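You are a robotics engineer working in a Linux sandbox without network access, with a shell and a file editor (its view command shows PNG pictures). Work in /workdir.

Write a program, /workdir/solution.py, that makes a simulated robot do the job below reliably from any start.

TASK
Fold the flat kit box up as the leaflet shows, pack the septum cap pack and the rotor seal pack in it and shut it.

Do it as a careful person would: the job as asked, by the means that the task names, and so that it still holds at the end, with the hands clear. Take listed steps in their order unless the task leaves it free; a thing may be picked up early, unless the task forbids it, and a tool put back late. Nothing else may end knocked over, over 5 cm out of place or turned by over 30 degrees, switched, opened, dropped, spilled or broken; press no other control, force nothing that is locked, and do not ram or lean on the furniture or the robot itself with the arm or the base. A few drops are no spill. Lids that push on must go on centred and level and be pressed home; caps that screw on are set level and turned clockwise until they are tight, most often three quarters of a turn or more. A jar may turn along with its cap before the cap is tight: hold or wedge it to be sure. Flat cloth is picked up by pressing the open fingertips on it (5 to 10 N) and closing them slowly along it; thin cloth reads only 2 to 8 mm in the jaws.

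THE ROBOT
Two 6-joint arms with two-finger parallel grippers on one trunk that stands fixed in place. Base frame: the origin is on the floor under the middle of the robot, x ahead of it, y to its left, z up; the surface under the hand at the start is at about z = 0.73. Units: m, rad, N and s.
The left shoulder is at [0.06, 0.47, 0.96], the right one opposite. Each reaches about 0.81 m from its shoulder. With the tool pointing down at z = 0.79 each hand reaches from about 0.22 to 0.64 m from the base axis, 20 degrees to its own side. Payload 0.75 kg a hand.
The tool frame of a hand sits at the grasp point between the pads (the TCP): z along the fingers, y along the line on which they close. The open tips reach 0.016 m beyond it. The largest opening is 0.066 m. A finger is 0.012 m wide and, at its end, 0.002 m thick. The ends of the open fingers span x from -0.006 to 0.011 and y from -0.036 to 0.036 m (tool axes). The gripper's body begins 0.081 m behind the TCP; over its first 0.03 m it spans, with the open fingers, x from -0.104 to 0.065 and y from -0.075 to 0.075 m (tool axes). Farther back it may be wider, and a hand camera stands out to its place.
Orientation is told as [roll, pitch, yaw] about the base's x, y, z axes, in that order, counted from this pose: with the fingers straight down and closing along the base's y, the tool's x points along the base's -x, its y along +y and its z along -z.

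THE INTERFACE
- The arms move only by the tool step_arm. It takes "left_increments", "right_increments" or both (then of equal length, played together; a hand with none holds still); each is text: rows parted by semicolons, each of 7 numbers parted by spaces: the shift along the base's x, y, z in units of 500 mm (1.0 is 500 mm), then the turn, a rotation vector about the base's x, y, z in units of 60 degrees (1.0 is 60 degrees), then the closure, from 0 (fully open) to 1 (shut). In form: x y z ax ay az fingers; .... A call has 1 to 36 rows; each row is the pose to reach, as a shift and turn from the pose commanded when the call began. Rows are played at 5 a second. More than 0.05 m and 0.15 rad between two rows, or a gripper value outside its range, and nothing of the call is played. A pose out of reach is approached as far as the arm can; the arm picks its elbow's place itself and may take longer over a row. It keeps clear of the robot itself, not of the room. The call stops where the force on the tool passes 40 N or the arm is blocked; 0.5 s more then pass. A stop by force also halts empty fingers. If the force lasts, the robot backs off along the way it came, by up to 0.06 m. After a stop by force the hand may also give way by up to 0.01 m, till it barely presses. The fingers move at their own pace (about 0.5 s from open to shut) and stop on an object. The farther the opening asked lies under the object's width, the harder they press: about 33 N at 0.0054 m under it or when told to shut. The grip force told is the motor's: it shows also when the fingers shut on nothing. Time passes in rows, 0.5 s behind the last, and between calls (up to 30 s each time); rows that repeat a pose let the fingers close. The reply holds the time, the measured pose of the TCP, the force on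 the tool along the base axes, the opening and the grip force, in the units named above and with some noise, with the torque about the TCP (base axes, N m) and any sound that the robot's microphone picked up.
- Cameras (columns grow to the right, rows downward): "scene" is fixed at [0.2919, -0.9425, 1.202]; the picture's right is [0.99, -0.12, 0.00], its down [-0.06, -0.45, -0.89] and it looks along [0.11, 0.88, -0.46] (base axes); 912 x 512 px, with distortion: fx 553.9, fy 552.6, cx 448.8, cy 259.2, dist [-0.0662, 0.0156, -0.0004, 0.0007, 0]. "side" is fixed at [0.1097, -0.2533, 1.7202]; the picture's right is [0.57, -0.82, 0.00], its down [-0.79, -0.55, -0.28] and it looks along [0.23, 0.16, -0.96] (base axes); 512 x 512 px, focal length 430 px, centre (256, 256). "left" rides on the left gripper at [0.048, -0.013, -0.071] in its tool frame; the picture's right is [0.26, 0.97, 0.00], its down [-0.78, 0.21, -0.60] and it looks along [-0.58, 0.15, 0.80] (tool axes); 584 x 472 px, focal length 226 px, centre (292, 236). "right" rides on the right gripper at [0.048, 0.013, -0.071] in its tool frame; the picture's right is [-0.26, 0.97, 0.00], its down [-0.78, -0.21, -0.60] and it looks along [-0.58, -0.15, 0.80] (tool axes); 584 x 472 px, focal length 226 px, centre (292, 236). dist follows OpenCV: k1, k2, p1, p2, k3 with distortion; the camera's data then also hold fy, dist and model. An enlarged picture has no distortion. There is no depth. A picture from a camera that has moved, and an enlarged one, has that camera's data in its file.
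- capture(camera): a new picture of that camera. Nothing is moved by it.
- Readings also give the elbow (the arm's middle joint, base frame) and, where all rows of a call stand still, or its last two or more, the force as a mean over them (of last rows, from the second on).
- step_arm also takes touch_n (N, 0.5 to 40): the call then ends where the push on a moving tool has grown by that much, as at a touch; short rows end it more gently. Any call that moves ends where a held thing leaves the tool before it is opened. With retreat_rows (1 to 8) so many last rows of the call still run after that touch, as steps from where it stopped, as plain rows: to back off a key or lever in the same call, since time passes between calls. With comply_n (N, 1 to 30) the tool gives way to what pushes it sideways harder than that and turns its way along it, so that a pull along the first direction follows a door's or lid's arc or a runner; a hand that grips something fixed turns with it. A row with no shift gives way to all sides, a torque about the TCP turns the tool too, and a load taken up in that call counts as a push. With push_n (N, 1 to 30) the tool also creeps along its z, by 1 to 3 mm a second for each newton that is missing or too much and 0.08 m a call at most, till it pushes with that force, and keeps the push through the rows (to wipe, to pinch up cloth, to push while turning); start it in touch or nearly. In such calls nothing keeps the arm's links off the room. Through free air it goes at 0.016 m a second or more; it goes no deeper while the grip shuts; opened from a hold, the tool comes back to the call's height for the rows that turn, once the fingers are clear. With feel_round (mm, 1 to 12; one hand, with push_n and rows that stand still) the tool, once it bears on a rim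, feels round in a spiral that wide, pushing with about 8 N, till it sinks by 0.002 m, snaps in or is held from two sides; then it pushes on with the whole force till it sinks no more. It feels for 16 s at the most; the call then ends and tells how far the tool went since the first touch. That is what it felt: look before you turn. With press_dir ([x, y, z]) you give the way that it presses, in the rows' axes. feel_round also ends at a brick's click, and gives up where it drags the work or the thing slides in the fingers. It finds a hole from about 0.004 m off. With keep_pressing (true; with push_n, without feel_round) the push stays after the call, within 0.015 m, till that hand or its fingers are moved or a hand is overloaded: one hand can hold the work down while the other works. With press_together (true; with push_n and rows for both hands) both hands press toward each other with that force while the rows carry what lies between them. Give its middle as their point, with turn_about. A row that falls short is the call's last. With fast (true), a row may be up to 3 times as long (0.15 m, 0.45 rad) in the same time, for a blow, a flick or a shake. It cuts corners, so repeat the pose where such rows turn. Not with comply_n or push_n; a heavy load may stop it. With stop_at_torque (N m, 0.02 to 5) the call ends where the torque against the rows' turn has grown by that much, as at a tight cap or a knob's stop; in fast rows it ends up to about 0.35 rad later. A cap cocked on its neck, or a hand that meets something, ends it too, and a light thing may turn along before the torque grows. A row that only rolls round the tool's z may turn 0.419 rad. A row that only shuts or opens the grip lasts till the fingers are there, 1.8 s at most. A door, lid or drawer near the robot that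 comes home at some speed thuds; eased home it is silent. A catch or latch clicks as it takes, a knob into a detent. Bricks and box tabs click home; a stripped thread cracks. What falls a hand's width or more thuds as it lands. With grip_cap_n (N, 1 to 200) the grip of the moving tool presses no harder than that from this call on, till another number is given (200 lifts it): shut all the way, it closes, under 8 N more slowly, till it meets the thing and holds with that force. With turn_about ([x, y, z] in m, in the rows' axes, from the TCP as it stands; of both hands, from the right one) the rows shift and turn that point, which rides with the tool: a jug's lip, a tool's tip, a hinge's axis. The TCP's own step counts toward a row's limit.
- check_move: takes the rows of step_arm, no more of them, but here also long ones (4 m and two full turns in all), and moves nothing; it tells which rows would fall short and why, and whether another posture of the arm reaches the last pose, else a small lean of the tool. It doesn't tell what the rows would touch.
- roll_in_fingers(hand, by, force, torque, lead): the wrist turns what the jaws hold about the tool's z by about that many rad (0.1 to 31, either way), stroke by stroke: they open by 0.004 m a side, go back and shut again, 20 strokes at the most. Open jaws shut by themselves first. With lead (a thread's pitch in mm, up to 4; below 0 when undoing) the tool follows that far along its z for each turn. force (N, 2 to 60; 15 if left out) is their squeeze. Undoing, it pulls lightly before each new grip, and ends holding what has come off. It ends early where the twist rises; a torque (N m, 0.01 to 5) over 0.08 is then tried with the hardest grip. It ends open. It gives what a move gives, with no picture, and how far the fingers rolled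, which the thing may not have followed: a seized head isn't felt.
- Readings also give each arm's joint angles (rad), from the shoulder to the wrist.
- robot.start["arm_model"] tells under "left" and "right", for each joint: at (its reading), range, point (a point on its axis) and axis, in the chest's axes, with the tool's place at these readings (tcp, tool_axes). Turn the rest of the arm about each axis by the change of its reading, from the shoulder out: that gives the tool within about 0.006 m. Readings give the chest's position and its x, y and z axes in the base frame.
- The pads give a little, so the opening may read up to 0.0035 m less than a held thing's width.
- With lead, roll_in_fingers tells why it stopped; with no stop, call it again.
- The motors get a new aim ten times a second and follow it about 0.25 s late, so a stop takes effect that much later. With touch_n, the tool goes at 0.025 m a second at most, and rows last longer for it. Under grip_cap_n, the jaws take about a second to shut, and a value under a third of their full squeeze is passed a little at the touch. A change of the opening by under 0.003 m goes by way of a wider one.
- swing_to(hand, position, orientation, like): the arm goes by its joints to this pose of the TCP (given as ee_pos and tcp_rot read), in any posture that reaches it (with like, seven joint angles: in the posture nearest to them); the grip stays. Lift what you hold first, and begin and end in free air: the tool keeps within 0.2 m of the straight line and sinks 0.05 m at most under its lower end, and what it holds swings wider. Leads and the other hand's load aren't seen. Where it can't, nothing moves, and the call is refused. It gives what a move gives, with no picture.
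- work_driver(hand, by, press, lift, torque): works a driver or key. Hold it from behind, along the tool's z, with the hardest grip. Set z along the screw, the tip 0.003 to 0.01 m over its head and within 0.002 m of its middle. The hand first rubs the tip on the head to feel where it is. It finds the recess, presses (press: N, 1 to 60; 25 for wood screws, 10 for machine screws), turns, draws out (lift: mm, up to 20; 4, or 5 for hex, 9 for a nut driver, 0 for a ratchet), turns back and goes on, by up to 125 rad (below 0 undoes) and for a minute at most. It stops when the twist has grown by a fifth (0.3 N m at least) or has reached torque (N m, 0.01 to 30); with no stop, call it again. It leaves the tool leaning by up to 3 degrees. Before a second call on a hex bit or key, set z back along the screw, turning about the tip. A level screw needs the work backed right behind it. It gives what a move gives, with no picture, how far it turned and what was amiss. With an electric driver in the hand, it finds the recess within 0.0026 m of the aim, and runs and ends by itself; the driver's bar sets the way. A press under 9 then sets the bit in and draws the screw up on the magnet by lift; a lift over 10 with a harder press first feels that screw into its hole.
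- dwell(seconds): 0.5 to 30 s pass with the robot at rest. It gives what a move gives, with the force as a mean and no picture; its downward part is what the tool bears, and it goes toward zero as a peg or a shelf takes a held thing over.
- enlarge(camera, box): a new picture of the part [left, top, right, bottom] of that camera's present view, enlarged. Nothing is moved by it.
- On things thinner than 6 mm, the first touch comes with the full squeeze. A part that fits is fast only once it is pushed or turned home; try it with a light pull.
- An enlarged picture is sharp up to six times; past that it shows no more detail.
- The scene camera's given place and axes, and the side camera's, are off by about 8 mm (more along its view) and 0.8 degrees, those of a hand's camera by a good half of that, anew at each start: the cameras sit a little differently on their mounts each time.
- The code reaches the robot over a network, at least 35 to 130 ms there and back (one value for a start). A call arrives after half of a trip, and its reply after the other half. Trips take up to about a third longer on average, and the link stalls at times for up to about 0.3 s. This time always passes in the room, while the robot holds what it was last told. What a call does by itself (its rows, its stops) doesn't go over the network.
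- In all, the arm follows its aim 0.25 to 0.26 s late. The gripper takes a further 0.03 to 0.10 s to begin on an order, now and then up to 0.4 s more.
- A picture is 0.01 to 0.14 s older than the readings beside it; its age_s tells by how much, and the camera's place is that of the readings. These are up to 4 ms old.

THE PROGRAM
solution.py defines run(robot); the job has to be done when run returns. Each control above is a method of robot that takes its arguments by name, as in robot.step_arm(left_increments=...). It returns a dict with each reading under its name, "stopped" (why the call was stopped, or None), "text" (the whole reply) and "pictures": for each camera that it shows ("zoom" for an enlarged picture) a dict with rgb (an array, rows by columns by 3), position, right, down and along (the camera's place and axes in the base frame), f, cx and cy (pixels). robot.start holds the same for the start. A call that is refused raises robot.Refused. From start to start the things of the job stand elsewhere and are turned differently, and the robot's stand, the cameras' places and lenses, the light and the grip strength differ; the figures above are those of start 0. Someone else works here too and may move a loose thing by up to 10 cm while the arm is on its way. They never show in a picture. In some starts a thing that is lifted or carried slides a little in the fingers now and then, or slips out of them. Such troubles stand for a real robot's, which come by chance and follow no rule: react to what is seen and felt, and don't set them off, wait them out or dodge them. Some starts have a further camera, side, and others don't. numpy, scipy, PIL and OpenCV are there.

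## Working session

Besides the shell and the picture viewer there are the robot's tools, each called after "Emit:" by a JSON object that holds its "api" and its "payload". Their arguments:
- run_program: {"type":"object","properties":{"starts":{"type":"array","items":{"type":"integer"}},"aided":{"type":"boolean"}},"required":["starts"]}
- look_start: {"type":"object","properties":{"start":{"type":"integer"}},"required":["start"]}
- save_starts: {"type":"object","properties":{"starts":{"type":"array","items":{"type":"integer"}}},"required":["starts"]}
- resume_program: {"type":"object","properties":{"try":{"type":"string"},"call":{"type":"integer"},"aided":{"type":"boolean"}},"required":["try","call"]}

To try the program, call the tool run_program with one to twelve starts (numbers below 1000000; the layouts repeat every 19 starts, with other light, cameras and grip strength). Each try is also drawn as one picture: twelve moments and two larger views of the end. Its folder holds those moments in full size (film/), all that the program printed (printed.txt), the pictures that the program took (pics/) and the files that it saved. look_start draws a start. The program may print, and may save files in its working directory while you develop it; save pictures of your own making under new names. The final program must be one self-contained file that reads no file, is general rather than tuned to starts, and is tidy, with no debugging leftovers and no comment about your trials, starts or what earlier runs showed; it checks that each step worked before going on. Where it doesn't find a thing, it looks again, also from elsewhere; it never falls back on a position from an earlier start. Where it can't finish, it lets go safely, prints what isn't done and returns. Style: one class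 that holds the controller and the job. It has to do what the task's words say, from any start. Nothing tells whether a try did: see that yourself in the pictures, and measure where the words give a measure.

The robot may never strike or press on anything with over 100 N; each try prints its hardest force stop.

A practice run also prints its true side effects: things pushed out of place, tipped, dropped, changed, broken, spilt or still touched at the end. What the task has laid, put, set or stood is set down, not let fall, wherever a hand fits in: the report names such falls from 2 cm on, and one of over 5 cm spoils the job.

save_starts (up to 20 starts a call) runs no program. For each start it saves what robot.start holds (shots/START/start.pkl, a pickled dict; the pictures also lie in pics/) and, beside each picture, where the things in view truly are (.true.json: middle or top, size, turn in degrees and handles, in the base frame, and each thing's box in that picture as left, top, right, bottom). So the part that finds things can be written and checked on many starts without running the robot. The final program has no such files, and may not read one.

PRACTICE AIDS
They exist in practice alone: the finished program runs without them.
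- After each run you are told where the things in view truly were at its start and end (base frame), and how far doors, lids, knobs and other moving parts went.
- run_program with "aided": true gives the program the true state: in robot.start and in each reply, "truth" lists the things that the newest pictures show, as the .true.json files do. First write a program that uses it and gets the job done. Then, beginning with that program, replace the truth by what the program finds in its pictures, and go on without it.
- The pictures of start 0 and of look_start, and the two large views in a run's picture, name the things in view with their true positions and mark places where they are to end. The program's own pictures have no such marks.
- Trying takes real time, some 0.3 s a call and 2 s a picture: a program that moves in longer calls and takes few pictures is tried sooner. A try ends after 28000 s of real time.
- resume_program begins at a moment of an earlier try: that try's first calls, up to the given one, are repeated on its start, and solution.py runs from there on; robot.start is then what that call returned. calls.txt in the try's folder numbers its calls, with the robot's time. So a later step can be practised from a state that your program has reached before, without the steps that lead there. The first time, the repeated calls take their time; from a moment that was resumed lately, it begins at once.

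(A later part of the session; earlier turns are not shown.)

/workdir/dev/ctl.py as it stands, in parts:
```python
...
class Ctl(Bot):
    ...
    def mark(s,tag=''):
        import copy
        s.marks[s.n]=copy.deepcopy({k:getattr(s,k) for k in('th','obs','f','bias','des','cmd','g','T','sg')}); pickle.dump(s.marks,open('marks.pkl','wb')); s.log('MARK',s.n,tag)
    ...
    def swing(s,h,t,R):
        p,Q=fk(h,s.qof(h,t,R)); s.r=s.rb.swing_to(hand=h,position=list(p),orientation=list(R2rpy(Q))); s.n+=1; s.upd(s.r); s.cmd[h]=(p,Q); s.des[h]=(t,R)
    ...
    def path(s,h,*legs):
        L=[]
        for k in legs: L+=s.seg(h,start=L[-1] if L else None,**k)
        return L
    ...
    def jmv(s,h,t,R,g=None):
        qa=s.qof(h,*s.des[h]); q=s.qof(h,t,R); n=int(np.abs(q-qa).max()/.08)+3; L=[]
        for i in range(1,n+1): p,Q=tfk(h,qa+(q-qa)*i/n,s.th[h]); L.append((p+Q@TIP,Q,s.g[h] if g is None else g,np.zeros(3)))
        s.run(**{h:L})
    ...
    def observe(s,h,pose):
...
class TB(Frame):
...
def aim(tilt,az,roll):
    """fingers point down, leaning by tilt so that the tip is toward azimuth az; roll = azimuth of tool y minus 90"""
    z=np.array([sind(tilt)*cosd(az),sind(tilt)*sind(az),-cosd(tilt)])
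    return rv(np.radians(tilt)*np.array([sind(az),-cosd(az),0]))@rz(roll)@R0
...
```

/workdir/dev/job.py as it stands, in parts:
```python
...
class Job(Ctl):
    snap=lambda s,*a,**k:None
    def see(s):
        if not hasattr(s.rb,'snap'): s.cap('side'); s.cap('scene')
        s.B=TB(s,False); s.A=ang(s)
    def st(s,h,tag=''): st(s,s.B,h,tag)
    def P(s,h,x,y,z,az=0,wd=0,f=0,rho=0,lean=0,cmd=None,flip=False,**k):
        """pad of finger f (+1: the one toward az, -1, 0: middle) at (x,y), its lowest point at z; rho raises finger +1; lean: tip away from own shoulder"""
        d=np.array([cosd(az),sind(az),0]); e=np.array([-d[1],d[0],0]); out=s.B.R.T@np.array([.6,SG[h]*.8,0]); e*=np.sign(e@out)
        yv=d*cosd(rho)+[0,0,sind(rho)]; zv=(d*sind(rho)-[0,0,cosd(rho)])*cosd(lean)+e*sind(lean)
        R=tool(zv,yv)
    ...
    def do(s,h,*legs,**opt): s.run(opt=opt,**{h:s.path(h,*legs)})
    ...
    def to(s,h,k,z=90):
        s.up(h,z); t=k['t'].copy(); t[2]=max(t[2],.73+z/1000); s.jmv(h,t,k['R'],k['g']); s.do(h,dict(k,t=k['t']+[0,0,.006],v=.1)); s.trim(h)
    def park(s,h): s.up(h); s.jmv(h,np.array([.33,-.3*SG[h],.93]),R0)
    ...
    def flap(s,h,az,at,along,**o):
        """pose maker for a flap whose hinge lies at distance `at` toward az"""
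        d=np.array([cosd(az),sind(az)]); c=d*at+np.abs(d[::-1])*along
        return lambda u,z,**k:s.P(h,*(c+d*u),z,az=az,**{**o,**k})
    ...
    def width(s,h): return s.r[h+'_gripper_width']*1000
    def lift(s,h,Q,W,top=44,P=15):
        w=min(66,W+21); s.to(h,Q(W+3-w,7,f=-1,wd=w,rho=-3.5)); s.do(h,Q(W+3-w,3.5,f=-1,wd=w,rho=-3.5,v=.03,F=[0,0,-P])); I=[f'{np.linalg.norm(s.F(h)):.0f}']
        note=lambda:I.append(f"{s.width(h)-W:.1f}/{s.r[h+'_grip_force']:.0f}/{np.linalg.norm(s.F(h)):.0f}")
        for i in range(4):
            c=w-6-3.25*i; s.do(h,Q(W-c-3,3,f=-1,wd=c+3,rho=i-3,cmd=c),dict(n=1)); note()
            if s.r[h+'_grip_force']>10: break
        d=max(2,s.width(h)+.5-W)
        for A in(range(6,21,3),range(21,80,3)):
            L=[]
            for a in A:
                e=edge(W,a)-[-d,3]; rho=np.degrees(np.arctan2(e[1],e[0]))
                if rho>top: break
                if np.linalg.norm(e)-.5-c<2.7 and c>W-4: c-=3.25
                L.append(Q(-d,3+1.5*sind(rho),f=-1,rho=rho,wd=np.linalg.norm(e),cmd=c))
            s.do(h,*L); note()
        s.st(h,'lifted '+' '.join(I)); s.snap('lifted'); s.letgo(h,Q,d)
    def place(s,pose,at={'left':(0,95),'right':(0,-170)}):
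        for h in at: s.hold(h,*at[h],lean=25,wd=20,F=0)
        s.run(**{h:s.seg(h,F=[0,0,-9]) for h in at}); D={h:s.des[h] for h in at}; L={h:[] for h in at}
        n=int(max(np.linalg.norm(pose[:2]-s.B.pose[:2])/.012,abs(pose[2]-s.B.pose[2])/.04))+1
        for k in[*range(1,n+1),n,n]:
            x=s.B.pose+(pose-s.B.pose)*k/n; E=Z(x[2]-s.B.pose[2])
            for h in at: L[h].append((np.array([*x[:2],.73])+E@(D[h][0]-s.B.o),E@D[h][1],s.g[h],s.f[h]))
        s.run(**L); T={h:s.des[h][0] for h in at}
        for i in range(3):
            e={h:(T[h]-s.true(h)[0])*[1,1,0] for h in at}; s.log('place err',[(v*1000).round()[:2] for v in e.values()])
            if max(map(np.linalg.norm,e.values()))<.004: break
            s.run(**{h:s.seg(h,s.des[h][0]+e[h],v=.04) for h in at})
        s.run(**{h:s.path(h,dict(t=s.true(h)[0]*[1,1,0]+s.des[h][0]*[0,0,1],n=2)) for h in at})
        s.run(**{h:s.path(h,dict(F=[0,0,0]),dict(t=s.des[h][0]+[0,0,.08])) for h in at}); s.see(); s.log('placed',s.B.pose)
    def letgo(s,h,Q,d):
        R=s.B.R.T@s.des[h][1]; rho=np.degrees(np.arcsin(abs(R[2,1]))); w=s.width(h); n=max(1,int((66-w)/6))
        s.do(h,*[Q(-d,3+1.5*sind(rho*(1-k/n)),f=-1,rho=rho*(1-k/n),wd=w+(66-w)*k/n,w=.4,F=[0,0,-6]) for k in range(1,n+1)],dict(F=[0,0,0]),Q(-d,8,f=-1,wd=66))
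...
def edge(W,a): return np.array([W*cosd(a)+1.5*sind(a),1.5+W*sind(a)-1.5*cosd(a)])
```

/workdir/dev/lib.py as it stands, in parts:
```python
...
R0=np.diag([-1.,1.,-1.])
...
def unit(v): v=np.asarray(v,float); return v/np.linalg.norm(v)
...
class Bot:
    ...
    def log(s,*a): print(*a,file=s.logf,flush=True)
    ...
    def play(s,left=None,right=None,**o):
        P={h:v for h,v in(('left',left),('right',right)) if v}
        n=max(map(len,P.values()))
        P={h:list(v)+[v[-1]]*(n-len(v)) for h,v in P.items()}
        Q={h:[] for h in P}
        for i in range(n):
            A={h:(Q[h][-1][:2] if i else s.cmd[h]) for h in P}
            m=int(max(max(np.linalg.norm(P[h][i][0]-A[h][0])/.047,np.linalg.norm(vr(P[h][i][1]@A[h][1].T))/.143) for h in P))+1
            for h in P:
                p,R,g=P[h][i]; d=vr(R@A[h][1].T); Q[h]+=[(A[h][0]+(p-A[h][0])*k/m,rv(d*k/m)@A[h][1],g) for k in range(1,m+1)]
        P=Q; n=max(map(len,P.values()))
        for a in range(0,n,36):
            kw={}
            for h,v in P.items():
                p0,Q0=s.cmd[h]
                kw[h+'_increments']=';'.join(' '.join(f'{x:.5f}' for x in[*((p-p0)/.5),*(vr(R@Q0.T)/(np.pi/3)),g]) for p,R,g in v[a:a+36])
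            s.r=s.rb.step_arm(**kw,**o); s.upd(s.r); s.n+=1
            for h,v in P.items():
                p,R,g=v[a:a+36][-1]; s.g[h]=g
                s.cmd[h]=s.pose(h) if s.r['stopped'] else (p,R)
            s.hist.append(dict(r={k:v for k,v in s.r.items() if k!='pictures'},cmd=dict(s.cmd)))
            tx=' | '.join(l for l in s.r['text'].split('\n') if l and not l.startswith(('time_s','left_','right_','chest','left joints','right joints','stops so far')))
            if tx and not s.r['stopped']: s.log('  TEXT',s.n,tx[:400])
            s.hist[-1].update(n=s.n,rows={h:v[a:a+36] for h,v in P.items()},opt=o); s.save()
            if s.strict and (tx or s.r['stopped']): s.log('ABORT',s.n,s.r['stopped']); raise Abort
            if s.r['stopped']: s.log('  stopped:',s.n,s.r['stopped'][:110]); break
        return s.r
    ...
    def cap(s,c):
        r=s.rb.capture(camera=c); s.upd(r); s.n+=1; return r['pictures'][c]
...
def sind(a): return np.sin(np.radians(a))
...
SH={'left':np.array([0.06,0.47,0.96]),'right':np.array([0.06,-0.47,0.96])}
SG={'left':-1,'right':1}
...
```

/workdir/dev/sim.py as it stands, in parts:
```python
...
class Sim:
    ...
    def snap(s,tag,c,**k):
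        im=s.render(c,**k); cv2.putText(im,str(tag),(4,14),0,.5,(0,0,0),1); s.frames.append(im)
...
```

```bash
cd /workdir; python - <<'E'
import pickle,glob,re
seen=set()
for f in sorted(glob.glob('runs/*/hist.pkl')):
    try: H=pickle.load(open(f,'rb'))
    except Exception as e: continue
    for e in H:
        r=e['r']
        tx=' | '.join(l for l in r['text'].split('\n') if l and not l.startswith(('time_s','left_','right_','chest','left joints','right joints','stops so far')))
        k=re.sub(r'[-\d.]+|left|right','',tx)[:150]
        if tx and k not in seen: seen.add(k); print(f[5:8],tx[:420])
print([k for k in r])
E
```

```text
005 stopped in row 2 (left hand): the force on the tool changed by as much as was asked; the commanded pose now lies on the row's line, as far along as the tool got
005 right hand out of reach, approached as far as the arm can: row 7 (row 7: the arm is stretched; short by 0.008 m and 0.07 rad)
005 right hand out of reach, approached as far as the arm can: row 2 (row 2: joint 2 at its end (1 is at the shoulder); short by 0.006 m and 0.052 rad)
007 stopped in row 3 (right hand): the force on the tool passed its limit at 40 N (the readings are from after the stop); the commanded pose is now the measured one
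027 right hand out of reach, approached as far as the arm can: row 5 (row 5: the arm can't take that pose from this posture; short by 0.004 m and 0.035 rad)
027 right hand out of reach, approached as far as the arm can: row 19 (row 19: the arm would meet the robot's body; short by 0.003 m and 0.052 rad)
031 stopped in row 10 (right hand): the held thing left the tool; the commanded pose is now the measured one
['stopped', 'text', 'time_s', 'left_ee_pos', 'left_tcp_rot', 'left_contact_force', 'left_mean force', 'left_torque', 'left_gripper_width', 'left_grip_force', 'left_joint angles', 'left_elbow', 'right_ee_pos', 'right_tcp_rot', 'right_contact_force', 'right_mean force', 'right_torque', 'right_gripper_width', 'right_grip_force', 'right_joint angles', 'right_elbow', "right joints allow a turn about the tool's z of", 'chest position', 'chest axes', 'stopped in row 17 (right hand)', 'truth']
```

```bash
cd /workdir; cat > dev/id2.py <<'E'
import sys,glob; sys.path.insert(0,'/workdir/dev')
from ctl import *
D=[]
for f in sorted(glob.glob('/workdir/runs/*/hist.pkl')):
    if f[14:17]<sys.argv[1]: continue
    H=pickle.load(open(f,'rb')); prev={}
    for e in H:
        for h in SH:
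            r=e['r']; q=q6(r[h+'_joint angles']); qc=ik(h,*e['cmd'][h]); rows=e.get('rows',{}).get(h)
            if qc is None: continue
            p,R=fk(h,q)
            Qs=[ik(h,a,b) for a,b,g in rows] if rows else None
            if h in prev and not r['stopped'] and (p+R@TIP)[2]>.738 and 'out of' not in r['text']:
                if Qs and all(x is not None for x in Qs):
                    Qs=np.array([prev[h]]+Qs); s=np.zeros(6)
                    for j in range(6):
                        ext=Qs[::-1,j]-Qs[-1,j]; k=np.argmax(np.abs(ext)>.045)
                        if abs(ext[k])>.045 and np.abs(ext[:k+1][np.sign(ext[:k+1])!=np.sign(ext[k])]).max(initial=0)<.001: s[j]=-np.sign(ext[k])
                    D.append(np.r_[q,qc-q,s,int(f.split('start')[1].split('/')[0]),h=='left'])
                elif 'rows' not in e and np.abs(qc-prev[h]).max()>.01 and (p+R@TIP)[2]>.76: pass
            prev[h]=qc
D=np.array(D); print(len(D)); q=D[:,:6]; a=np.sin(q[:,1]+OFF); e=np.sin(q[:,1]+q[:,2]); hz=np.array([fk('right',x)[1][:,2]@[np.cos(x[0]),np.sin(x[0]),0] for x in q])
for j in range(6):
    m=D[:,12+j]!=0; s=D[m,12+j]; y=D[m,6+j]*1000
    B=np.c_[np.ones(m.sum()),a[m],e[m],hz[m]] if j in(1,2) else np.c_[np.ones(m.sum()),hz[m]] if j==4 else np.ones((m.sum(),1)); A=np.c_[B,B*s[:,None]]
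    x=least_squares(lambda x:A@x-y,np.zeros(A.shape[1]),loss='soft_l1',f_scale=2).x; print(j+1,m.sum(),x.round(1),'mad',np.median(np.abs(A@x-y)).round(1))
E
python dev/id2.py 011
```

```text
261
1 94 [-1.1  3.2] mad 3.1
2 122 [ 13.9  -8.7 -31.9  -4.   13.5  15.  -12.5  -2.8] mad 5.9
3 114 [  8.1   0.8 -12.5  17.6  -4.9   0.1  12.4  11. ] mad 6.1
4 107 [0.8 2.9] mad 4.8
5 157 [-2.9  1.6  3.9  1. ] mad 5.5
6 127 [1.6 4.7] mad 6.0
```

```bash
cd /workdir; python - <<'E'
s=open('dev/lib.py').read()
s=s.replace("if s.strict and (tx or s.r['stopped']):","if s.strict and (tx or s.r['stopped']) and 'held thing' not in tx:")
s=s.replace("s.log('  stopped:',s.n,s.r['stopped'][:110])","s.log('  stopped:',s.n,s.r['stopped'][8:70])")
open('dev/lib.py','w').write(s)
s=open('dev/job.py').read()
s=s.replace("    def st(s,h,tag","""    def calib(s,hands=('right','left')):
        B=s.B=TB(s); s.swing('right',np.array([.33,-.3,.95]),R0); s.swing('left',np.array([.33,.3,.95]),R0); log=s.log; s.log=lambda *a:None
        for h in hands:
            sg=SG[h]*-1; y0=-70 if h=='right' else 110
            for x,y,z,tl,az,ro in [(0,0,150,10,50,0),(-30,0,110,15,0,60),(40,20,90,25,60,120),(20,-50,80,25,130,70),(-40,-10,70,20,90,-20),(60,-20,70,30,80,-60),(-60,0,60,10,20,30),(30,0,60,30,20,80)]:
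                t=B.p(x,y0-sg*y,z); R=aim(tl,-sg*az,-sg*ro)
                for i in range(40):
                    if s.ok(h,t,R): break
                    t=t+unit((SH[h]-t)*[1,1,0])*.01
                s.jmv(h,t,R); s.observe(h,B.pose)
            s.jmv(h,np.array([.33,sg*.3,.95]),R0,g=0); log(h,(s.th[h]*1000).round())
        s.log=log
    def st(s,h,tag""",1)
s=s.replace("top=44,P=15","top=44,P=10").replace("if s.r[h+'_grip_force']>10: break","if s.r[h+'_grip_force']>8: break")
s=s.replace("""        if not hasattr(s.rb,'snap'): s.cap('side'); s.cap('scene')""","""        if not hasattr(s.rb,'snap'):
            if s.side_cam: s.cap('side')
            s.cap('scene')""").replace("    snap=lambda s,*a,**k:None","    snap=lambda s,*a,**k:None\n    side_cam=property(lambda s:'side' in s.rb.start.get('pictures',{}))")
s=s.replace("s.do(h,*L); note()\n","s.do(h,*L); note()\n            if s.r['stopped']: break\n")
open('dev/job.py','w').write(s)
E
cat > solution.py <<'E'
import sys; sys.path.insert(0,'/workdir/dev')
from job import *
def run(robot):
    s=Job(robot); s.log('side cam',s.side_cam); s.calib(('right',)); s.mark(); h='right'
    for name,az,at,along,W in(('side+',0,81.5,-20,47.8),('side-',180,81.5,-20,47.8),('wing+',0,76.7,-200,39.3),('wing-',180,76.7,-200,39.3),('flap',-90,252.4,0,38.6)):
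        for i in range(2):
            s.see(); Q=s.flap(h,az,at,along)
            if s.A.get(name,0)>15: break
            ok=lambda k:s.ok(h,k['t'],k['R'])
            top=max([r for r in(0,30,36,44) if ok(Q(-5,3,f=-1,rho=r,wd=50))]+[0])
            if top<30 or (name[-1]=='-' and Q(W,0)['t'][0]<.245): s.log('skip',name); break
            s.log(name); s.lift(h,Q,W,top)
    s.park(h); s.see(); s.st(h)
E
python dev/dry.py 5; tail -3 tmp/dry/log.txt
```

```text
dry ok: calls 153 time 222
flap
148 lifted 1 15.0/0/1 11.8/0/1 8.5/0/1 5.2/0/1 2.0/0/1 -1.2/0/1 r e [ -6  11 -11] dR [ 2.9  0.4 -2.8] F [0 0 0] w 37.4 0  [0 0] 
153  r e [ 3  2 13] dR [ 0.9 -1.5 -0.4] F [0 0 0] w 66.0 0  [0 0] 
```

Emit:
{"api": "run_program", "payload": {"starts": [5,12,23], "aided": true}}

```text
start 5: the program ran to its end; ended at 215 s after 119 calls; force stops 0; side effects: none; picture: runs/034_start5/film.png
truly, at the start (base frame, m): flat kit box middle [0.384, -0.14, 0.731], turned -175.0 degrees; septum cap pack middle [0.327, 0.1, 0.742], turned 64.0 degrees; flat kit box inside top [0.384, -0.141, 0.733], turned -175.0 degrees; rotor seal pack middle [0.436, 0.144, 0.741], turned 30.0 degrees; flat kit box inner wall middle [0.37, 0.01, 0.731], turned to 0.0 degrees (shut 90.0, open 0.0); flat kit box back wall middle [0.393, -0.235, 0.731], turned to -0.0 degrees (shut 90.0, open 0.0); flat kit box wall top middle [0.373, -0.017, 0.731], turned to -0.0 degrees (shut 90.0, open 0.0); flat kit box right back ear middle [0.288, -0.244, 0.731], turned to 0.0 degrees (shut 90.0, open 0.0); flat kit box right side middle [0.279, -0.149, 0.731], turned to -0.0 degrees (shut 90.0, open 0.0); flat kit box front wall middle [0.375, -0.044, 0.731], turned to -0.0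 degrees (shut 90.0, open 0.0); flat kit box left front ear middle [0.48, -0.033, 0.731], turned to -0.0 degrees (shut 90.0, open 0.0); flat kit box left back ear middle [0.498, -0.225, 0.731], turned to 0.0 degrees (shut 90.0, open 0.0); flat kit box left side middle [0.489, -0.13, 0.731], turned to -0.0 degrees (shut 90.0, open 0.0); flat kit box lid middle [0.402, -0.325, 0.731], turned to -0.0 degrees (shut 90.0, open 0.0); flat kit box right lid wing middle [0.307, -0.337, 0.731], turned to 0.0 degrees (shut 90.0, open 0.0); flat kit box right front ear middle [0.27, -0.052, 0.731], turned to -0.0 degrees (shut 90.0, open 0.0)
truly, at the end (base frame, m): flat kit box middle [0.397, -0.116, 0.732], turned -177.0 degrees; septum cap pack middle [0.325, 0.104, 0.742], turned 62.0 degrees; flat kit box inside top [0.397, -0.118, 0.733], turned -177.0 degrees; rotor seal pack middle [0.436, 0.144, 0.741], turned 30.0 degrees; flat kit box right lid wing middle [0.316, -0.31, 0.742], turned to 34.5 degrees (shut 90.0, open 0.0); flat kit box lid middle [0.407, -0.302, 0.732], turned to 0.0 degrees (shut 90.0, open 0.0); flat kit box right back ear middle [0.298, -0.217, 0.737], turned to 0.1 degrees (shut 90.0, open 0.0); flat kit box lid flap middle [0.412, -0.386, 0.739], turned to 23.2 degrees (shut 90.0, open 0.0); flat kit box back wall middle [0.402, -0.212, 0.732], turned to -0.0 degrees (shut 90.0, open 0.0); flat kit box left lid wing middle [0.502, -0.3, 0.733], turned to 5.5 degrees (shut 90.0, open 0.0); flat kit box right side middle [0.292, -0.122, 0.737], turned to 14.0 degrees (shut 90.0, open 0.0); flat kit box left back ear middle [0.506, -0.205, 0.74], turned to -0.1 degrees (shut 90.0, open 0.0); flat kit box left side middle [0.501, -0.11, 0.74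], turned to 20.3 degrees (shut 90.0, open 0.0); flat kit box right front ear middle [0.287, -0.024, 0.737], turned to 0.2 degrees (shut 90.0, open 0.0); flat kit box front wall middle [0.392, -0.02, 0.732], turned to 0.0 degrees (shut 90.0, open 0.0); flat kit box inner wall middle [0.389, 0.034, 0.732], turned to -0.0 degrees (shut 90.0, open 0.0)
truly, parts that move: flat kit box inner wall turns from 90 (shut) to 0 (open) degrees: 0 at the start, -0.1 to 0 on the way, -0 at the end; flat kit box back wall turns from 90 (shut) to 0 (open) degrees: -0 at the start, -0.2 to 0.2 on the way, -0 at the end; flat kit box wall top turns from 90 (shut) to 0 (open) degrees: -0 at the start, -0.1 to -0 on the way, -0 at the end; flat kit box right back ear turns from 90 (shut) to 0 (open) degrees: 0 at the start, 0 to 0.2 on the way, 0.1 at the end; flat kit box right side turns from 90 (shut) to 0 (open) degrees: -0 at the start, -0 to 16.9 on the way, 14 at the end; flat kit box front wall turns from 90 (shut) to 0 (open) degrees: -0 at the start, -0 to 0.7 on the way, 0 at the end; flat kit box left front ear turns from 90 (shut) to 0 (open) degrees: -0 at the start, -0.1 to 0.1 on the way, -0.1 at the end; flat kit box left back ear turns from 90 (shut) to 0 (open) degrees: 0 at the start, -0.1 to 0 on the way, -0.1 at the end

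start 12: the program crashed; ended at 33 s after 17 calls; force stops 0; side effects: none; picture: runs/034_start12/film.png
truly, at the start (base frame, m): flat kit box middle [0.377, -0.137, 0.731], turned -176.0 degrees; septum cap pack middle [0.311, 0.181, 0.742], turned -87.0 degrees; flat kit box inside top [0.377, -0.139, 0.733], turned -176.0 degrees; rotor seal pack middle [0.507, 0.129, 0.741], turned -42.0 degrees; flat kit box right side middle [0.272, -0.145, 0.731], turned to -0.0 degrees (shut 90.0, open 0.0); flat kit box back wall middle [0.384, -0.232, 0.731], turned to -0.0 degrees (shut 90.0, open 0.0); flat kit box right back ear middle [0.279, -0.24, 0.731], turned to 0.0 degrees (shut 90.0, open 0.0); flat kit box front wall middle [0.37, -0.041, 0.731], turned to -0.0 degrees (shut 90.0, open 0.0); flat kit box right front ear middle [0.265, -0.047, 0.731], turned to -0.0 degrees (shut 90.0, open 0.0); flat kit box wall top middle [0.368, -0.014, 0.731], turned to -0.0 degrees (shut 90.0, open 0.0); flat kit box left side middle [0.482, -0.129, 0.731], turned to -0.0 degrees (shut 90.0, open 0.0); flat kit box inner wall middle [0.366, 0.013, 0.731], turned to 0.0 degrees (shut 90.0, open 0.0); flat kit box left back ear middle [0.489, -0.224, 0.731], turned to 0.0 degrees (shut 90.0, open 0.0); flat kit box left front ear middle [0.475, -0.032, 0.731], turned to -0.0 degrees (shut 90.0, open 0.0); flat kit box lid middle [0.391, -0.323, 0.731], turned to -0.0 degrees (shut 90.0, open 0.0); flat kit box right lid wing middle [0.296, -0.333, 0.731], turned to 0.0 degrees (shut 90.0, open 0.0)
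truly, at the end (base frame, m): flat kit box middle [0.377, -0.137, 0.731], turned -176.0 degrees; septum cap pack middle [0.311, 0.181, 0.742], turned -87.0 degrees; flat kit box inside top [0.377, -0.139, 0.733], turned -176.0 degrees; rotor seal pack middle [0.507, 0.129, 0.741], turned -42.0 degrees; flat kit box right lid wing middle [0.296, -0.333, 0.731], turned to 0.0 degrees (shut 90.0, open 0.0); flat kit box right back ear middle [0.279, -0.24, 0.731], turned to 0.0 degrees (shut 90.0, open 0.0); flat kit box lid middle [0.391, -0.323, 0.731], turned to -0.0 degrees (shut 90.0, open 0.0); flat kit box back wall middle [0.384, -0.232, 0.731], turned to -0.0 degrees (shut 90.0, open 0.0); flat kit box lid flap middle [0.397, -0.408, 0.731], turned to 0.0 degrees (shut 90.0, open 0.0); flat kit box right side middle [0.272, -0.145, 0.731], turned to -0.0 degrees (shut 90.0, open 0.0); flat kit box left lid wing middle [0.486, -0.319, 0.731], turned to 0.0 degrees (shut 90.0, open 0.0); flat kit box left back ear middle [0.489, -0.224, 0.731], turned to 0.0 degrees (shut 90.0, open 0.0); flat kit box right front ear middle [0.265, -0.047, 0.731], turned to -0.0 degrees (shut 90.0, open 0.0); flat kit box left side middle [0.482, -0.129, 0.731], turned to -0.0 degrees (shut 90.0, open 0.0); flat kit box front wall middle [0.37, -0.041, 0.731], turned to -0.0 degrees (shut 90.0, open 0.0); flat kit box wall top middle [0.368, -0.014, 0.731], turned to -0.0 degrees (shut 90.0, open 0.0)
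truly, parts that move: flat kit box right side turns from 90 (shut) to 0 (open) degrees: -0 at the start, -0 to -0 on the way, -0 at the end; flat kit box back wall turns from 90 (shut) to 0 (open) degrees: -0 at the start, -0 to -0 on the way, -0 at the end; flat kit box right back ear turns from 90 (shut) to 0 (open) degrees: 0 at the start, 0 to 0 on the way, 0 at the end; flat kit box front wall turns from 90 (shut) to 0 (open) degrees: -0 at the start, -0 to -0 on the way, -0 at the end; flat kit box right front ear turns from 90 (shut) to 0 (open) degrees: -0 at the start, -0 to -0 on the way, -0 at the end; flat kit box wall top turns from 90 (shut) to 0 (open) degrees: -0 at the start, -0 to -0 on the way, -0 at the end; flat kit box left side turns from 90 (shut) to 0 (open) degrees: -0 at the start, -0 to -0 on the way, -0 at the end; flat kit box inner wall turns from 90 (shut) to 0 (open) degrees: 0 at the start, 0 to 0 on the way, 0 at the end
Traceback (most recent call last):
  File "solution.py", line 4, in run
    s=Job(robot); s.log('side cam',s.side_cam); s.calib(('right',)); s.mark(); h='right'
                                                ~~~~~~~^^^^^^^^^^^^
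  File "/workdir/dev/job.py", line 20, in calib
    s.jmv(h,t,R); s.observe(h,B.pose)
    ~~~~~^^^^^^^
  File "/workdir/dev/ctl.py", line 58, in jmv
    s.run(**{h:L})
    ~~~~~^^^^^^^^^
  File "/workdir/dev/ctl.py", line 51, in run
    s.play(**rows,**opt)
    ~~~~~~^^^^^^^^^^^^^^
  File "/workdir/dev/lib.py", line 56, in play
    if s.strict and (tx or s.r['stopped']) and 'held thing' not in tx: s.log('ABORT',s.n,s.r['stopped']); raise Abort
                                                                                                          ^^^^^^^^^^^
lib.Abort

start 23: the program ran to its end; ended at 218 s after 125 calls; force stops 0; side effects: none; picture: runs/034_start23/film.png
truly, at the start (base frame, m): flat kit box middle [0.373, -0.091, 0.731], turned -164.0 degrees; septum cap pack middle [0.349, 0.176, 0.742], turned -64.0 degrees; flat kit box inside top [0.374, -0.093, 0.733], turned -164.0 degrees; rotor seal pack middle [0.469, 0.15, 0.741], turned 113.0 degrees; flat kit box right side middle [0.272, -0.121, 0.731], turned to -0.0 degrees (shut 90.0, open 0.0); flat kit box front wall middle [0.346, 0.001, 0.731], turned to -0.0 degrees (shut 90.0, open 0.0); flat kit box back wall middle [0.4, -0.183, 0.731], turned to -0.0 degrees (shut 90.0, open 0.0); flat kit box right back ear middle [0.298, -0.212, 0.731], turned to 0.0 degrees (shut 90.0, open 0.0); flat kit box right front ear middle [0.245, -0.027, 0.731], turned to -0.0 degrees (shut 90.0, open 0.0); flat kit box wall top middle [0.339, 0.027, 0.731], turned to -0.0 degrees (shut 90.0, open 0.0); flat kit box left side middle [0.475, -0.062, 0.731], turned to -0.0 degrees (shut 90.0, open 0.0); flat kit box inner wall middle [0.331, 0.053, 0.731], turned to 0.0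 degrees (shut 90.0, open 0.0); flat kit box left back ear middle [0.501, -0.153, 0.731], turned to 0.0 degrees (shut 90.0, open 0.0); flat kit box left front ear middle [0.447, 0.032, 0.731], turned to -0.0 degrees (shut 90.0, open 0.0); flat kit box lid middle [0.425, -0.27, 0.731], turned to 0.0 degrees (shut 90.0, open 0.0); flat kit box right lid wing middle [0.335, -0.3, 0.731], turned to 0.0 degrees (shut 90.0, open 0.0)
truly, at the end (base frame, m): flat kit box middle [0.395, -0.072, 0.731], turned -164.0 degrees; septum cap pack middle [0.349, 0.176, 0.742], turned -64.0 degrees; flat kit box inside top [0.395, -0.073, 0.733], turned -164.0 degrees; rotor seal pack middle [0.469, 0.15, 0.741], turned 113.0 degrees; flat kit box right lid wing middle [0.356, -0.279, 0.738], turned to 22.7 degrees (shut 90.0, open 0.0); flat kit box right back ear middle [0.321, -0.191, 0.74], turned to 0.2 degrees (shut 90.0, open 0.0); flat kit box lid middle [0.445, -0.251, 0.731], turned to -0.0 degrees (shut 90.0, open 0.0); flat kit box lid flap middle [0.468, -0.332, 0.739], turned to 21.6 degrees (shut 90.0, open 0.0); flat kit box back wall middle [0.421, -0.164, 0.732], turned to -0.0 degrees (shut 90.0, open 0.0); flat kit box right side middle [0.295, -0.1, 0.74], turned to 20.6 degrees (shut 90.0, open 0.0); flat kit box left lid wing middle [0.538, -0.228, 0.733], turned to 3.5 degrees (shut 90.0, open 0.0); flat kit box left back ear middle [0.522, -0.135, 0.735], turned to 0.5 degrees (shut 90.0, open 0.0); flat kit box inner wall middle [0.354, 0.073, 0.732], turned to -0.0 degrees (shut 90.0, open 0.0); flat kit box wall top middle [0.361, 0.047, 0.732], turned to -0.1 degrees (shut 90.0, open 0.0); flat kit box right front ear middle [0.268, -0.006, 0.74],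 turned to -0.1 degrees (shut 90.0, open 0.0); flat kit box left front ear middle [0.47, 0.051, 0.735], turned to 0.0 degrees (shut 90.0, open 0.0)
truly, parts that move: flat kit box right side turns from 90 (shut) to 0 (open) degrees: -0 at the start, -0 to 48 on the way, 20.6 at the end; flat kit box front wall turns from 90 (shut) to 0 (open) degrees: -0 at the start, -0 to 0.5 on the way, 0.2 at the end; flat kit box back wall turns from 90 (shut) to 0 (open) degrees: -0 at the start, -0.2 to 0.2 on the way, -0 at the end; flat kit box right back ear turns from 90 (shut) to 0 (open) degrees: 0 at the start, 0 to 0.2 on the way, 0.2 at the end; flat kit box right front ear turns from 90 (shut) to 0 (open) degrees: -0 at the start, -0.1 to -0 on the way, -0.1 at the end; flat kit box wall top turns from 90 (shut) to 0 (open) degrees: -0 at the start, -0.1 to -0 on the way, -0.1 at the end; flat kit box left side turns from 90 (shut) to 0 (open) degrees: -0 at the start, -0.2 to 16.7 on the way, 8.9 at the end; flat kit box inner wall turns from 90 (shut) to 0 (open) degrees: 0 at the start, 0 to 0 on the way, -0 at the end
```

```bash
cd /workdir; for d in $(ls -d runs/* | tail -3); do echo $d; cut -c1-200 $d/log.txt | grep -v press | sed 's/ r e .* w / w /'; done
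```

```text
runs/034_start12
side cam True
runs/034_start23
side cam True
right [  7.  -1.   2. -13. -15.  45.   0.   3.  -6. -12.   2.   1.  -2.  -1.  -0.   3.   1.]
MARK 19 
side+
29 lifted 33 11.0/0/15 7.9/0/19 5.3/0/19 2.2/0/21 -3.9/0/17 -5.2/0/13 w 42.6 0  [5 3] 
side+
39 lifted 23 12.2/0/24 10.9/5/12 10.7/12/20 10.3/9/19 1.1/0/12 w 48.9 0 side+=9 [0 1] 
side-
50 lifted 32 12.9/2/30 8.2/0/25 8.1/6/21 7.5/12/19 1.5/0/20 -1.5/0/21 w 46.3 0  [0 0] 
side-
61 lifted 29 10.7/0/30 8.6/0/27 8.5/6/22 8.3/15/20 7.7/12/25 0.5/6/28 w 48.3 6 side-=48 [3 2] 
wing+
near singular right [ 0.4804  0.6175  1.8566 -0.5585  0.2169 -0.8616]
near singular right [ 0.485   0.6107  1.8919 -0.8537  0.1711 -0.5638]
near singular right [ 0.4897  0.606   1.9257 -1.3186  0.1479 -0.0959]
near singular right [ 0.4945  0.6034  1.9582 -1.8296  0.1601  0.4183]
near singular right [ 0.4995  0.6031  1.9891 -2.1893  0.202   0.7816]
71 lifted 26 14.1/0/16 12.3/3/17 12.0/10/15 8.5/1/15 -0.4/0/28 w 38.9 0 side-=21 [2 1] 
near singular right [ 0.4952  0.6036  1.9623 -1.8654  0.1623  0.4548]
near singular right [ 0.4881  0.6078  1.9143 -1.1071  0.1534 -0.3081]
near singular right [ 0.4807  0.6176  1.8586 -0.5655  0.215  -0.8542]
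wing+
near singular right [ 0.4881  0.6143  1.8819 -0.8003  0.1881 -0.6025]
near singular right [ 0.4934  0.6091  1.9175 -1.2343  0.1597 -0.1653]
near singular right [ 0.4988  0.6063  1.9516 -1.7416  0.1668  0.3455]
near singular right [ 0.5044  0.6059  1.9839 -2.1221  0.2066  0.73  ]
82 lifted 20 14.3/0/17 14.2/6/17 11.5/7/15 9.0/8/16 8.3/7/16 -3.0/0/20 w 36.3 0 wing+=3 [-3  1] 
near singular right [ 0.5003  0.6062  1.9602 -1.8398  0.173   0.445 ]
near singular right [ 0.4927  0.6101  1.9127 -1.1349  0.1627 -0.2648]
wing-
92 lifted 30 13.9/0/29 13.7/6/25 13.6/12/24 6.9/0/25 -1.3/0/23 w 38.0 0  [1 0] 
wing-
  stopped: 102 in row 15 (right hand): the held thing left the tool; the comm
102 lifted 30 14.8/0/30 14.6/6/25 14.5/14/22 13.9/12/25 0.6/0/10 w 39.9 0 wing-=23 [7 4] 
flap
111 lifted 24 16.0/2/25 15.7/9/21 14.9/7/23 4.2/0/26 w 42.8 0 flap=8 [ 0 -3] 
flap
122 lifted 22 15.9/1/27 14.9/7/22 12.1/7/15 5.3/1/13 3.0/1/25 -0.2/4/28 w 38.4 4 flap=50 [1 1] 
125  w 66.0 0 flap=22 [0 0] 
runs/034_start5
side cam True
right [-14.  -5.  10.  45. -23. -40.  -1.  -2.   3.  -6.   4.  -1.  -3.  -3.  -1.   7.  -1.]
MARK 19 
side+
28 lifted 29 12.5/1/20 10.1/3/18 8.2/10/18 4.1/6/18 -2.3/0/21 w 45.5 0 side+=4 [-4  0] 
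side+
39 lifted 33 12.0/0/15 9.3/2/16 8.7/8/16 5.0/8/16 0.7/6/15 -1.4/1/25 w 46.4 1 side+=51 [-3  0] 
side-
49 lifted 24 10.8/0/28 9.9/2/27 9.7/13/23 5.0/0/21 -0.1/0/29 w 47.7 0 side+=21 [-1  1] 
side-
59 lifted 32 11.3/0/33 8.9/0/27 8.1/9/25 6.0/13/25 -3.2/0/26 w 44.6 0 side-=14 [3 1] 
wing+
near singular right [ 0.4047  0.5288  2.042  -0.9209  0.212  -0.3838]
near singular right [ 0.4127  0.5238  2.0768 -1.3211  0.1912  0.0218]
near singular right [ 0.4209  0.5214  2.1101 -1.7523  0.2022  0.459 ]
70 lifted 26 14.9/0/14 14.0/7/13 10.5/5/13 7.3/6/13 3.9/6/13 -2.8/0/21 w 36.5 0 wing+=4 [0 1] 
near singular right [ 0.4211  0.5215  2.1107 -1.7509  0.2019  0.4579]
near singular right [ 0.4092  0.526   2.0616 -1.1483  0.1962 -0.1537]
wing+
near singular right [ 0.4128  0.5167  2.0647 -0.988   0.2136 -0.2982]
near singular right [ 0.4208  0.5122  2.0966 -1.3513  0.1989  0.0706]
near singular right [ 0.429   0.5099  2.1273 -1.7281  0.2102  0.4536]
80 lifted 21 14.9/1/16 14.1/6/16 11.7/10/15 6.6/4/15 -0.4/0/20 w 38.9 0  [-2  1] 
near singular right [ 0.4211  0.5127  2.0978 -1.3625  0.1986  0.0823]
wing-
89 lifted 22 15.2/0/27 14.9/10/22 13.3/16/26 3.1/0/28 w 42.4 0 wing-=14 [4 2] 
wing-
98 lifted 25 14.6/0/30 14.3/8/27 11.9/13/26 3.8/0/29 w 43.1 0 wing-=74 [0 0] 
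flap
107 lifted 21 15.7/3/24 15.5/13/16 14.3/10/22 7.2/0/25 w 45.8 0 flap=4 wing-=35 [1 0] 
flap
116 lifted 25 15.3/0/29 14.9/10/19 12.1/12/24 1.9/0/24 w 40.5 0 flap=23 [2 4] 
119  w 66.2 0  [0 0] 
```

```bash
cd /workdir; tail -c 600 runs/034_start12/log.txt; python - <<'E'
import pickle
H=pickle.load(open('/workdir/runs/034_start12/hist.pkl','rb')); print(H[-1]['r']['text'][:300].replace('\n',' | ')); print([l for l in H[-1]['r']['text'].split('\n') if not l.startswith(('left_','right_'))])
s=open('dev/job.py').read()
a=s.index("    def lift(s"); b=s.index("    def place(s")
s=s[:a]+'''    def lift(s,h,Q,W,top=40,P=10):
        w=min(66,W+12); s.to(h,Q(W+3.5-w,7,f=-1,wd=w,rho=-3.5)); s.do(h,Q(W+3.5-w,3.5,f=-1,wd=w,rho=-3.5,v=.03,F=[0,0,-P])); I=[f'{np.linalg.norm(s.F(h)):.0f}']
        note=lambda:I.append(f"{s.width(h)-W:.1f}/{s.r[h+'_grip_force']:.0f}")
        c=w-3.3; s.do(h,Q(W+3.5-w,3,f=-1,wd=w,rho=-2),Q(W+1.8-w,3,f=-1,wd=c+1.5,rho=-1.6,cmd=c),dict(n=1)); note()
        for i in range(8):
            if s.r[h+'_grip_force']>3.5: break
            c=s.width(h)-2; s.do(h,Q(W-c-1.5,3,f=-1,wd=c+1.5,rho=-1.6+.25*i,cmd=c),dict(n=2)); note()
        d=s.width(h)+.3-W; I.append('|')
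        for A in(range(5,18,3),range(20,80,3)):
            L=[]
            for a in A:
                e=edge(W,a)-[-d,3]; rho=np.degrees(np.arctan2(e[1],e[0]))
                if rho>top: break
                L.append(Q(-d,3+1.5*sind(rho),f=-1,rho=rho,wd=np.linalg.norm(e),cmd=c))
            s.do(h,*L); note()
            if s.r['stopped']: break
        s.st(h,'lifted '+' '.join(I)); s.snap('lifted'); s.letgo(h,Q,d)
'''+s[b:]
open('dev/job.py','w').write(s)
E
cat > solution.py <<'E'
import sys; sys.path.insert(0,'/workdir/dev')
from job import *
def run(robot):
    s=Job(robot,('030_start4',54)); h='right'
    for name,az,at,along,W in(('bear+',-90,68.2,105,54.8),('bear-',-90,68.2,-100,54.8),('side+',0,81.5,-20,47.8),('side-',180,81.5,-20,47.8),('wing+',0,76.7,-200,39.3),('wing-',180,76.7,-200,39.3),('flap',-90,252.4,0,38.6)):
        for i in range(3):
            s.see(); Q=s.flap(h,az,at,along); s.log(name,s.A[name])
            if s.A[name]>7: break
            s.lift(h,Q,W)
    s.park(h); s.see(); s.mark()
E
```

```text
side cam True
time_s: 33.0 | left_ee_pos: [0.3307, 0.3007, 0.9599] | left_tcp_rot: [0.012, 0.016, 0.002] | left_contact_force: [1.9, -1.3, -1.2] | left_torque: [0.02, 0.05, 0.04] | left_gripper_width: 0.0663 | left_grip_force: 0.0 | left_joint angles: [0.56, -0.059, 0.0, 1.983, -0.002, 1.239, 0.562] | left_elbow: [0.0952, 0.4503
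['time_s: 33.0', "right hand out of reach, approached as far as the arm can: row 23 (row 23: the arm would meet the robot's body; short by 0.004 m and 0.017 rad)", "right joints allow a turn about the tool's z of: [1.745, 0.0]", 'chest position: [-0.0001, -0.0001, 0.9601]', 'chest axes: [[1.0, 0.0, 0.0], [0.0, 1.0, 0.0], [0.0, 0.0, 1.0]]']
```

Emit:
{"api": "resume_program", "payload": {"try": "030_start4", "call": 54, "aided": true}}

```text
start 4: the program crashed; ended at 112 s after 7 calls; force stops 0; side effects: kit box left side is still touched; kit box left back ear is still touched; picture: runs/035_start4/film.png
truly, at the start (base frame, m): flat kit box middle [0.373, -0.091, 0.731], turned -164.0 degrees; septum cap pack middle [0.349, 0.176, 0.742], turned -64.0 degrees; flat kit box inside top [0.374, -0.093, 0.733], turned -164.0 degrees; rotor seal pack middle [0.469, 0.15, 0.741], turned 113.0 degrees; flat kit box right side middle [0.272, -0.121, 0.731], turned to -0.0 degrees (shut 90.0, open 0.0); flat kit box front wall middle [0.346, 0.001, 0.731], turned to -0.0 degrees (shut 90.0, open 0.0); flat kit box back wall middle [0.4, -0.183, 0.731], turned to -0.0 degrees (shut 90.0, open 0.0); flat kit box right front ear middle [0.245, -0.027, 0.731], turned to -0.0 degrees (shut 90.0, open 0.0); flat kit box right back ear middle [0.298, -0.212, 0.731], turned to 0.0 degrees (shut 90.0, open 0.0); flat kit box wall top middle [0.339, 0.027, 0.731], turned to -0.0 degrees (shut 90.0, open 0.0); flat kit box left side middle [0.475, -0.062, 0.731], turned to -0.0 degrees (shut 90.0, open 0.0); flat kit box inner wall middle [0.331, 0.053, 0.731], turned to 0.0 degrees (shut 90.0, open 0.0); flat kit box left front ear middle [0.447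, 0.032, 0.731], turned to -0.0 degrees (shut 90.0, open 0.0); flat kit box left back ear middle [0.501, -0.153, 0.731], turned to 0.0 degrees (shut 90.0, open 0.0); flat kit box lid middle [0.425, -0.27, 0.731], turned to 0.0 degrees (shut 90.0, open 0.0); flat kit box right lid wing middle [0.335, -0.3, 0.731], turned to 0.0 degrees (shut 90.0, open 0.0)
truly, at the end (base frame, m): flat kit box middle [0.393, -0.078, 0.732], turned -178.0 degrees; septum cap pack middle [0.349, 0.176, 0.742], turned -64.0 degrees; flat kit box inside top [0.394, -0.079, 0.733], turned -178.0 degrees; rotor seal pack middle [0.469, 0.15, 0.741], turned 113.0 degrees; flat kit box left back ear middle [0.503, -0.168, 0.738], turned to 14.8 degrees (shut 90.0, open 0.0); flat kit box left side middle [0.499, -0.074, 0.731], turned to -0.1 degrees (shut 90.0, open 0.0); flat kit box left lid wing middle [0.496, -0.263, 0.732], turned to 0.3 degrees (shut 90.0, open 0.0); flat kit box back wall middle [0.397, -0.173, 0.732], turned to 0.1 degrees (shut 90.0, open 0.0); flat kit box lid middle [0.401, -0.264, 0.732], turned to -0.1 degrees (shut 90.0, open 0.0); flat kit box left front ear middle [0.495, 0.024, 0.732], turned to 0.1 degrees (shut 90.0, open 0.0); flat kit box right back ear middle [0.292, -0.177, 0.732], turned to 0.0 degrees (shut 90.0, open 0.0); flat kit box lid flap middle [0.404, -0.35, 0.732], turned to 0.5 degrees (shut 90.0, open 0.0); flat kit box front wall middle [0.39, 0.018, 0.732], turned to 0.0 degrees (shut 90.0, open 0.0); flat kit box right lid wing middle [0.306, -0.27, 0.732], turned to 0.2 degrees (shut 90.0, open 0.0); flat kit box right side middle [0.288, -0.082, 0.732], turned to 0.1 degrees (shut 90.0, open 0.0); flat kit box wall top middle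 [0.389, 0.045, 0.732], turned to 1.0 degrees (shut 90.0, open 0.0)
truly, parts that move: flat kit box right side turns from 90 (shut) to 0 (open) degrees: -0 at the start, -0 to 0.1 on the way, 0.1 at the end; flat kit box front wall turns from 90 (shut) to 0 (open) degrees: -0 at the start, -0 to -0 on the way, 0 at the end; flat kit box back wall turns from 90 (shut) to 0 (open) degrees: -0 at the start, -0 to 0.1 on the way, 0.1 at the end; flat kit box right front ear turns from 90 (shut) to 0 (open) degrees: -0 at the start, -0 to 0.1 on the way, 0.1 at the end; flat kit box right back ear turns from 90 (shut) to 0 (open) degrees: 0 at the start, 0 to 0 on the way, 0 at the end; flat kit box wall top turns from 90 (shut) to 0 (open) degrees: -0 at the start, -0 to 1 on the way, 1 at the end; flat kit box left side turns from 90 (shut) to 0 (open) degrees: -0 at the start, -0.1 to 0.1 on the way, -0.1 at the end; flat kit box inner wall turns from 90 (shut) to 0 (open) degrees: 0 at the start, 0 to 0 on the way, 0 at the end
Traceback (most recent call last):
  File "solution.py", line 9, in run
    s.lift(h,Q,W)
    ~~~~~~^^^^^^^
  File "/workdir/dev/job.py", line 64, in lift
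    s.do(h,*L); note()
    ~~~~^^^^^^
  File "/workdir/dev/job.py", line 32, in do
    def do(s,h,*legs,**opt): s.run(opt=opt,**{h:s.path(h,*legs)})
                             ~~~~~^^^^^^^^^^^^^^^^^^^^^^^^^^^^^^^
  File "/workdir/dev/ctl.py", line 44, in run
    if q is None or (q>QHI).any() or (q<QLO).any(): raise RuntimeError(f'unreachable {h} {t} {q}')
                                                    ^^^^^^^^^^^^^^^^^^^^^^^^^^^^^^^^^^^^^^^^^^^^^^
RuntimeError: unreachable right [ 0.501  -0.1619  0.7468] [ 0.7324  1.2432  0.5211 -0.3322  1.6834  0.6729]
```

```bash
cd /workdir; cut -c1-200 $(ls -d runs/* | tail -1)/log.txt | grep -v "press\|singular" | sed 's/ r e .* dR/ dR/'
```

```text
bear+ 0.1
```

```bash
cd /workdir; sed -i "s/('bear+',-90,68.2,105,54.8),('bear-',-90,68.2,-100,54.8),//" solution.py; python dev/dry.py 4 030_start4 54
```

```text
dry ok: calls 258 time 354
```

Emit:
{"api": "resume_program", "payload": {"try": "030_start4", "call": 54, "aided": true}}

```text
start 4: the program ran to its end; ended at 336 s after 143 calls; force stops 0; side effects: none; picture: runs/036_start4/film.png
truly, at the start (base frame, m): flat kit box middle [0.373, -0.091, 0.731], turned -164.0 degrees; septum cap pack middle [0.349, 0.176, 0.742], turned -64.0 degrees; flat kit box inside top [0.374, -0.093, 0.733], turned -164.0 degrees; rotor seal pack middle [0.469, 0.15, 0.741], turned 113.0 degrees; flat kit box right side middle [0.272, -0.121, 0.731], turned to -0.0 degrees (shut 90.0, open 0.0); flat kit box front wall middle [0.346, 0.001, 0.731], turned to -0.0 degrees (shut 90.0, open 0.0); flat kit box back wall middle [0.4, -0.183, 0.731], turned to -0.0 degrees (shut 90.0, open 0.0); flat kit box right front ear middle [0.245, -0.027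, 0.731], turned to -0.0 degrees (shut 90.0, open 0.0); flat kit box right back ear middle [0.298, -0.212, 0.731], turned to 0.0 degrees (shut 90.0, open 0.0); flat kit box wall top middle [0.339, 0.027, 0.731], turned to -0.0 degrees (shut 90.0, open 0.0); flat kit box left side middle [0.475, -0.062, 0.731], turned to -0.0 degrees (shut 90.0, open 0.0); flat kit box inner wall middle [0.331, 0.053, 0.731], turned to 0.0 degrees (shut 90.0, open 0.0); flat kit box left front ear middle [0.447, 0.032, 0.731], turned to -0.0 degrees (shut 90.0, open 0.0); flat kit box left back ear middle [0.501, -0.153, 0.731], turned to 0.0 degrees (shut 90.0, open 0.0); flat kit box lid middle [0.425, -0.27, 0.731], turned to 0.0 degrees (shut 90.0, open 0.0); flat kit box right lid wing middle [0.335, -0.3, 0.731], turned to 0.0 degrees (shut 90.0, open 0.0)
truly, at the end (base frame, m): flat kit box middle [0.417, -0.053, 0.732], turned 178.0 degrees; septum cap pack middle [0.349, 0.176, 0.742], turned -64.0 degrees; flat kit box inside top [0.417, -0.054, 0.733], turned 178.0 degrees; rotor seal pack middle [0.474, 0.166, 0.741], turned 122.0 degrees; flat kit box right lid wing middle [0.316, -0.239, 0.732], turned to 0.6 degrees (shut 90.0, open 0.0); flat kit box lid flap middle [0.409, -0.325, 0.732], turned to 1.4 degrees (shut 90.0, open 0.0); flat kit box lid middle [0.411, -0.239, 0.732], turned to 0.0 degrees (shut 90.0, open 0.0); flat kit box right back ear middle [0.309, -0.144, 0.732], turned to 0.2 degrees (shut 90.0, open 0.0); flat kit box back wall middle [0.414, -0.148, 0.732], turned to -0.1 degrees (shut 90.0, open 0.0); flat kit box left lid wing middle [0.506, -0.245, 0.732], turned to 1.2 degrees (shut 90.0, open 0.0); flat kit box inner wall middle [0.422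, 0.097, 0.732], turned to -0.0 degrees (shut 90.0, open 0.0); flat kit box left back ear middle [0.519, -0.151, 0.735], turned to -0.0 degrees (shut 90.0, open 0.0); flat kit box wall top middle [0.421, 0.07, 0.732], turned to 0.5 degrees (shut 90.0, open 0.0); flat kit box right side middle [0.311, -0.049, 0.732], turned to 0.3 degrees (shut 90.0, open 0.0); flat kit box right front ear middle [0.315, 0.048, 0.732], turned to 0.4 degrees (shut 90.0, open 0.0); flat kit box front wall middle [0.42, 0.043, 0.732], turned to 0.0 degrees (shut 90.0, open 0.0)
truly, parts that move: flat kit box right side turns from 90 (shut) to 0 (open) degrees: -0 at the start, -0 to 2.1 on the way, 0.3 at the end; flat kit box front wall turns from 90 (shut) to 0 (open) degrees: -0 at the start, -0 to 0.6 on the way, 0 at the end; flat kit box back wall turns from 90 (shut) to 0 (open) degrees: -0 at the start, -0.1 to 0.2 on the way, -0.1 at the end; flat kit box right front ear turns from 90 (shut) to 0 (open) degrees: -0 at the start, -0 to 0.5 on the way, 0.4 at the end; flat kit box right back ear turns from 90 (shut) to 0 (open) degrees: 0 at the start, 0 to 0.2 on the way, 0.2 at the end; flat kit box wall top turns from 90 (shut) to 0 (open) degrees: -0 at the start, -0 to 1 on the way, 0.5 at the end; flat kit box left side turns from 90 (shut) to 0 (open) degrees: -0 at the start, -0 to 17.1 on the way, 9.5 at the end; flat kit box inner wall turns from 90 (shut) to 0 (open) degrees: 0 at the start, 0 to 0 on the way, -0 at the end
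```

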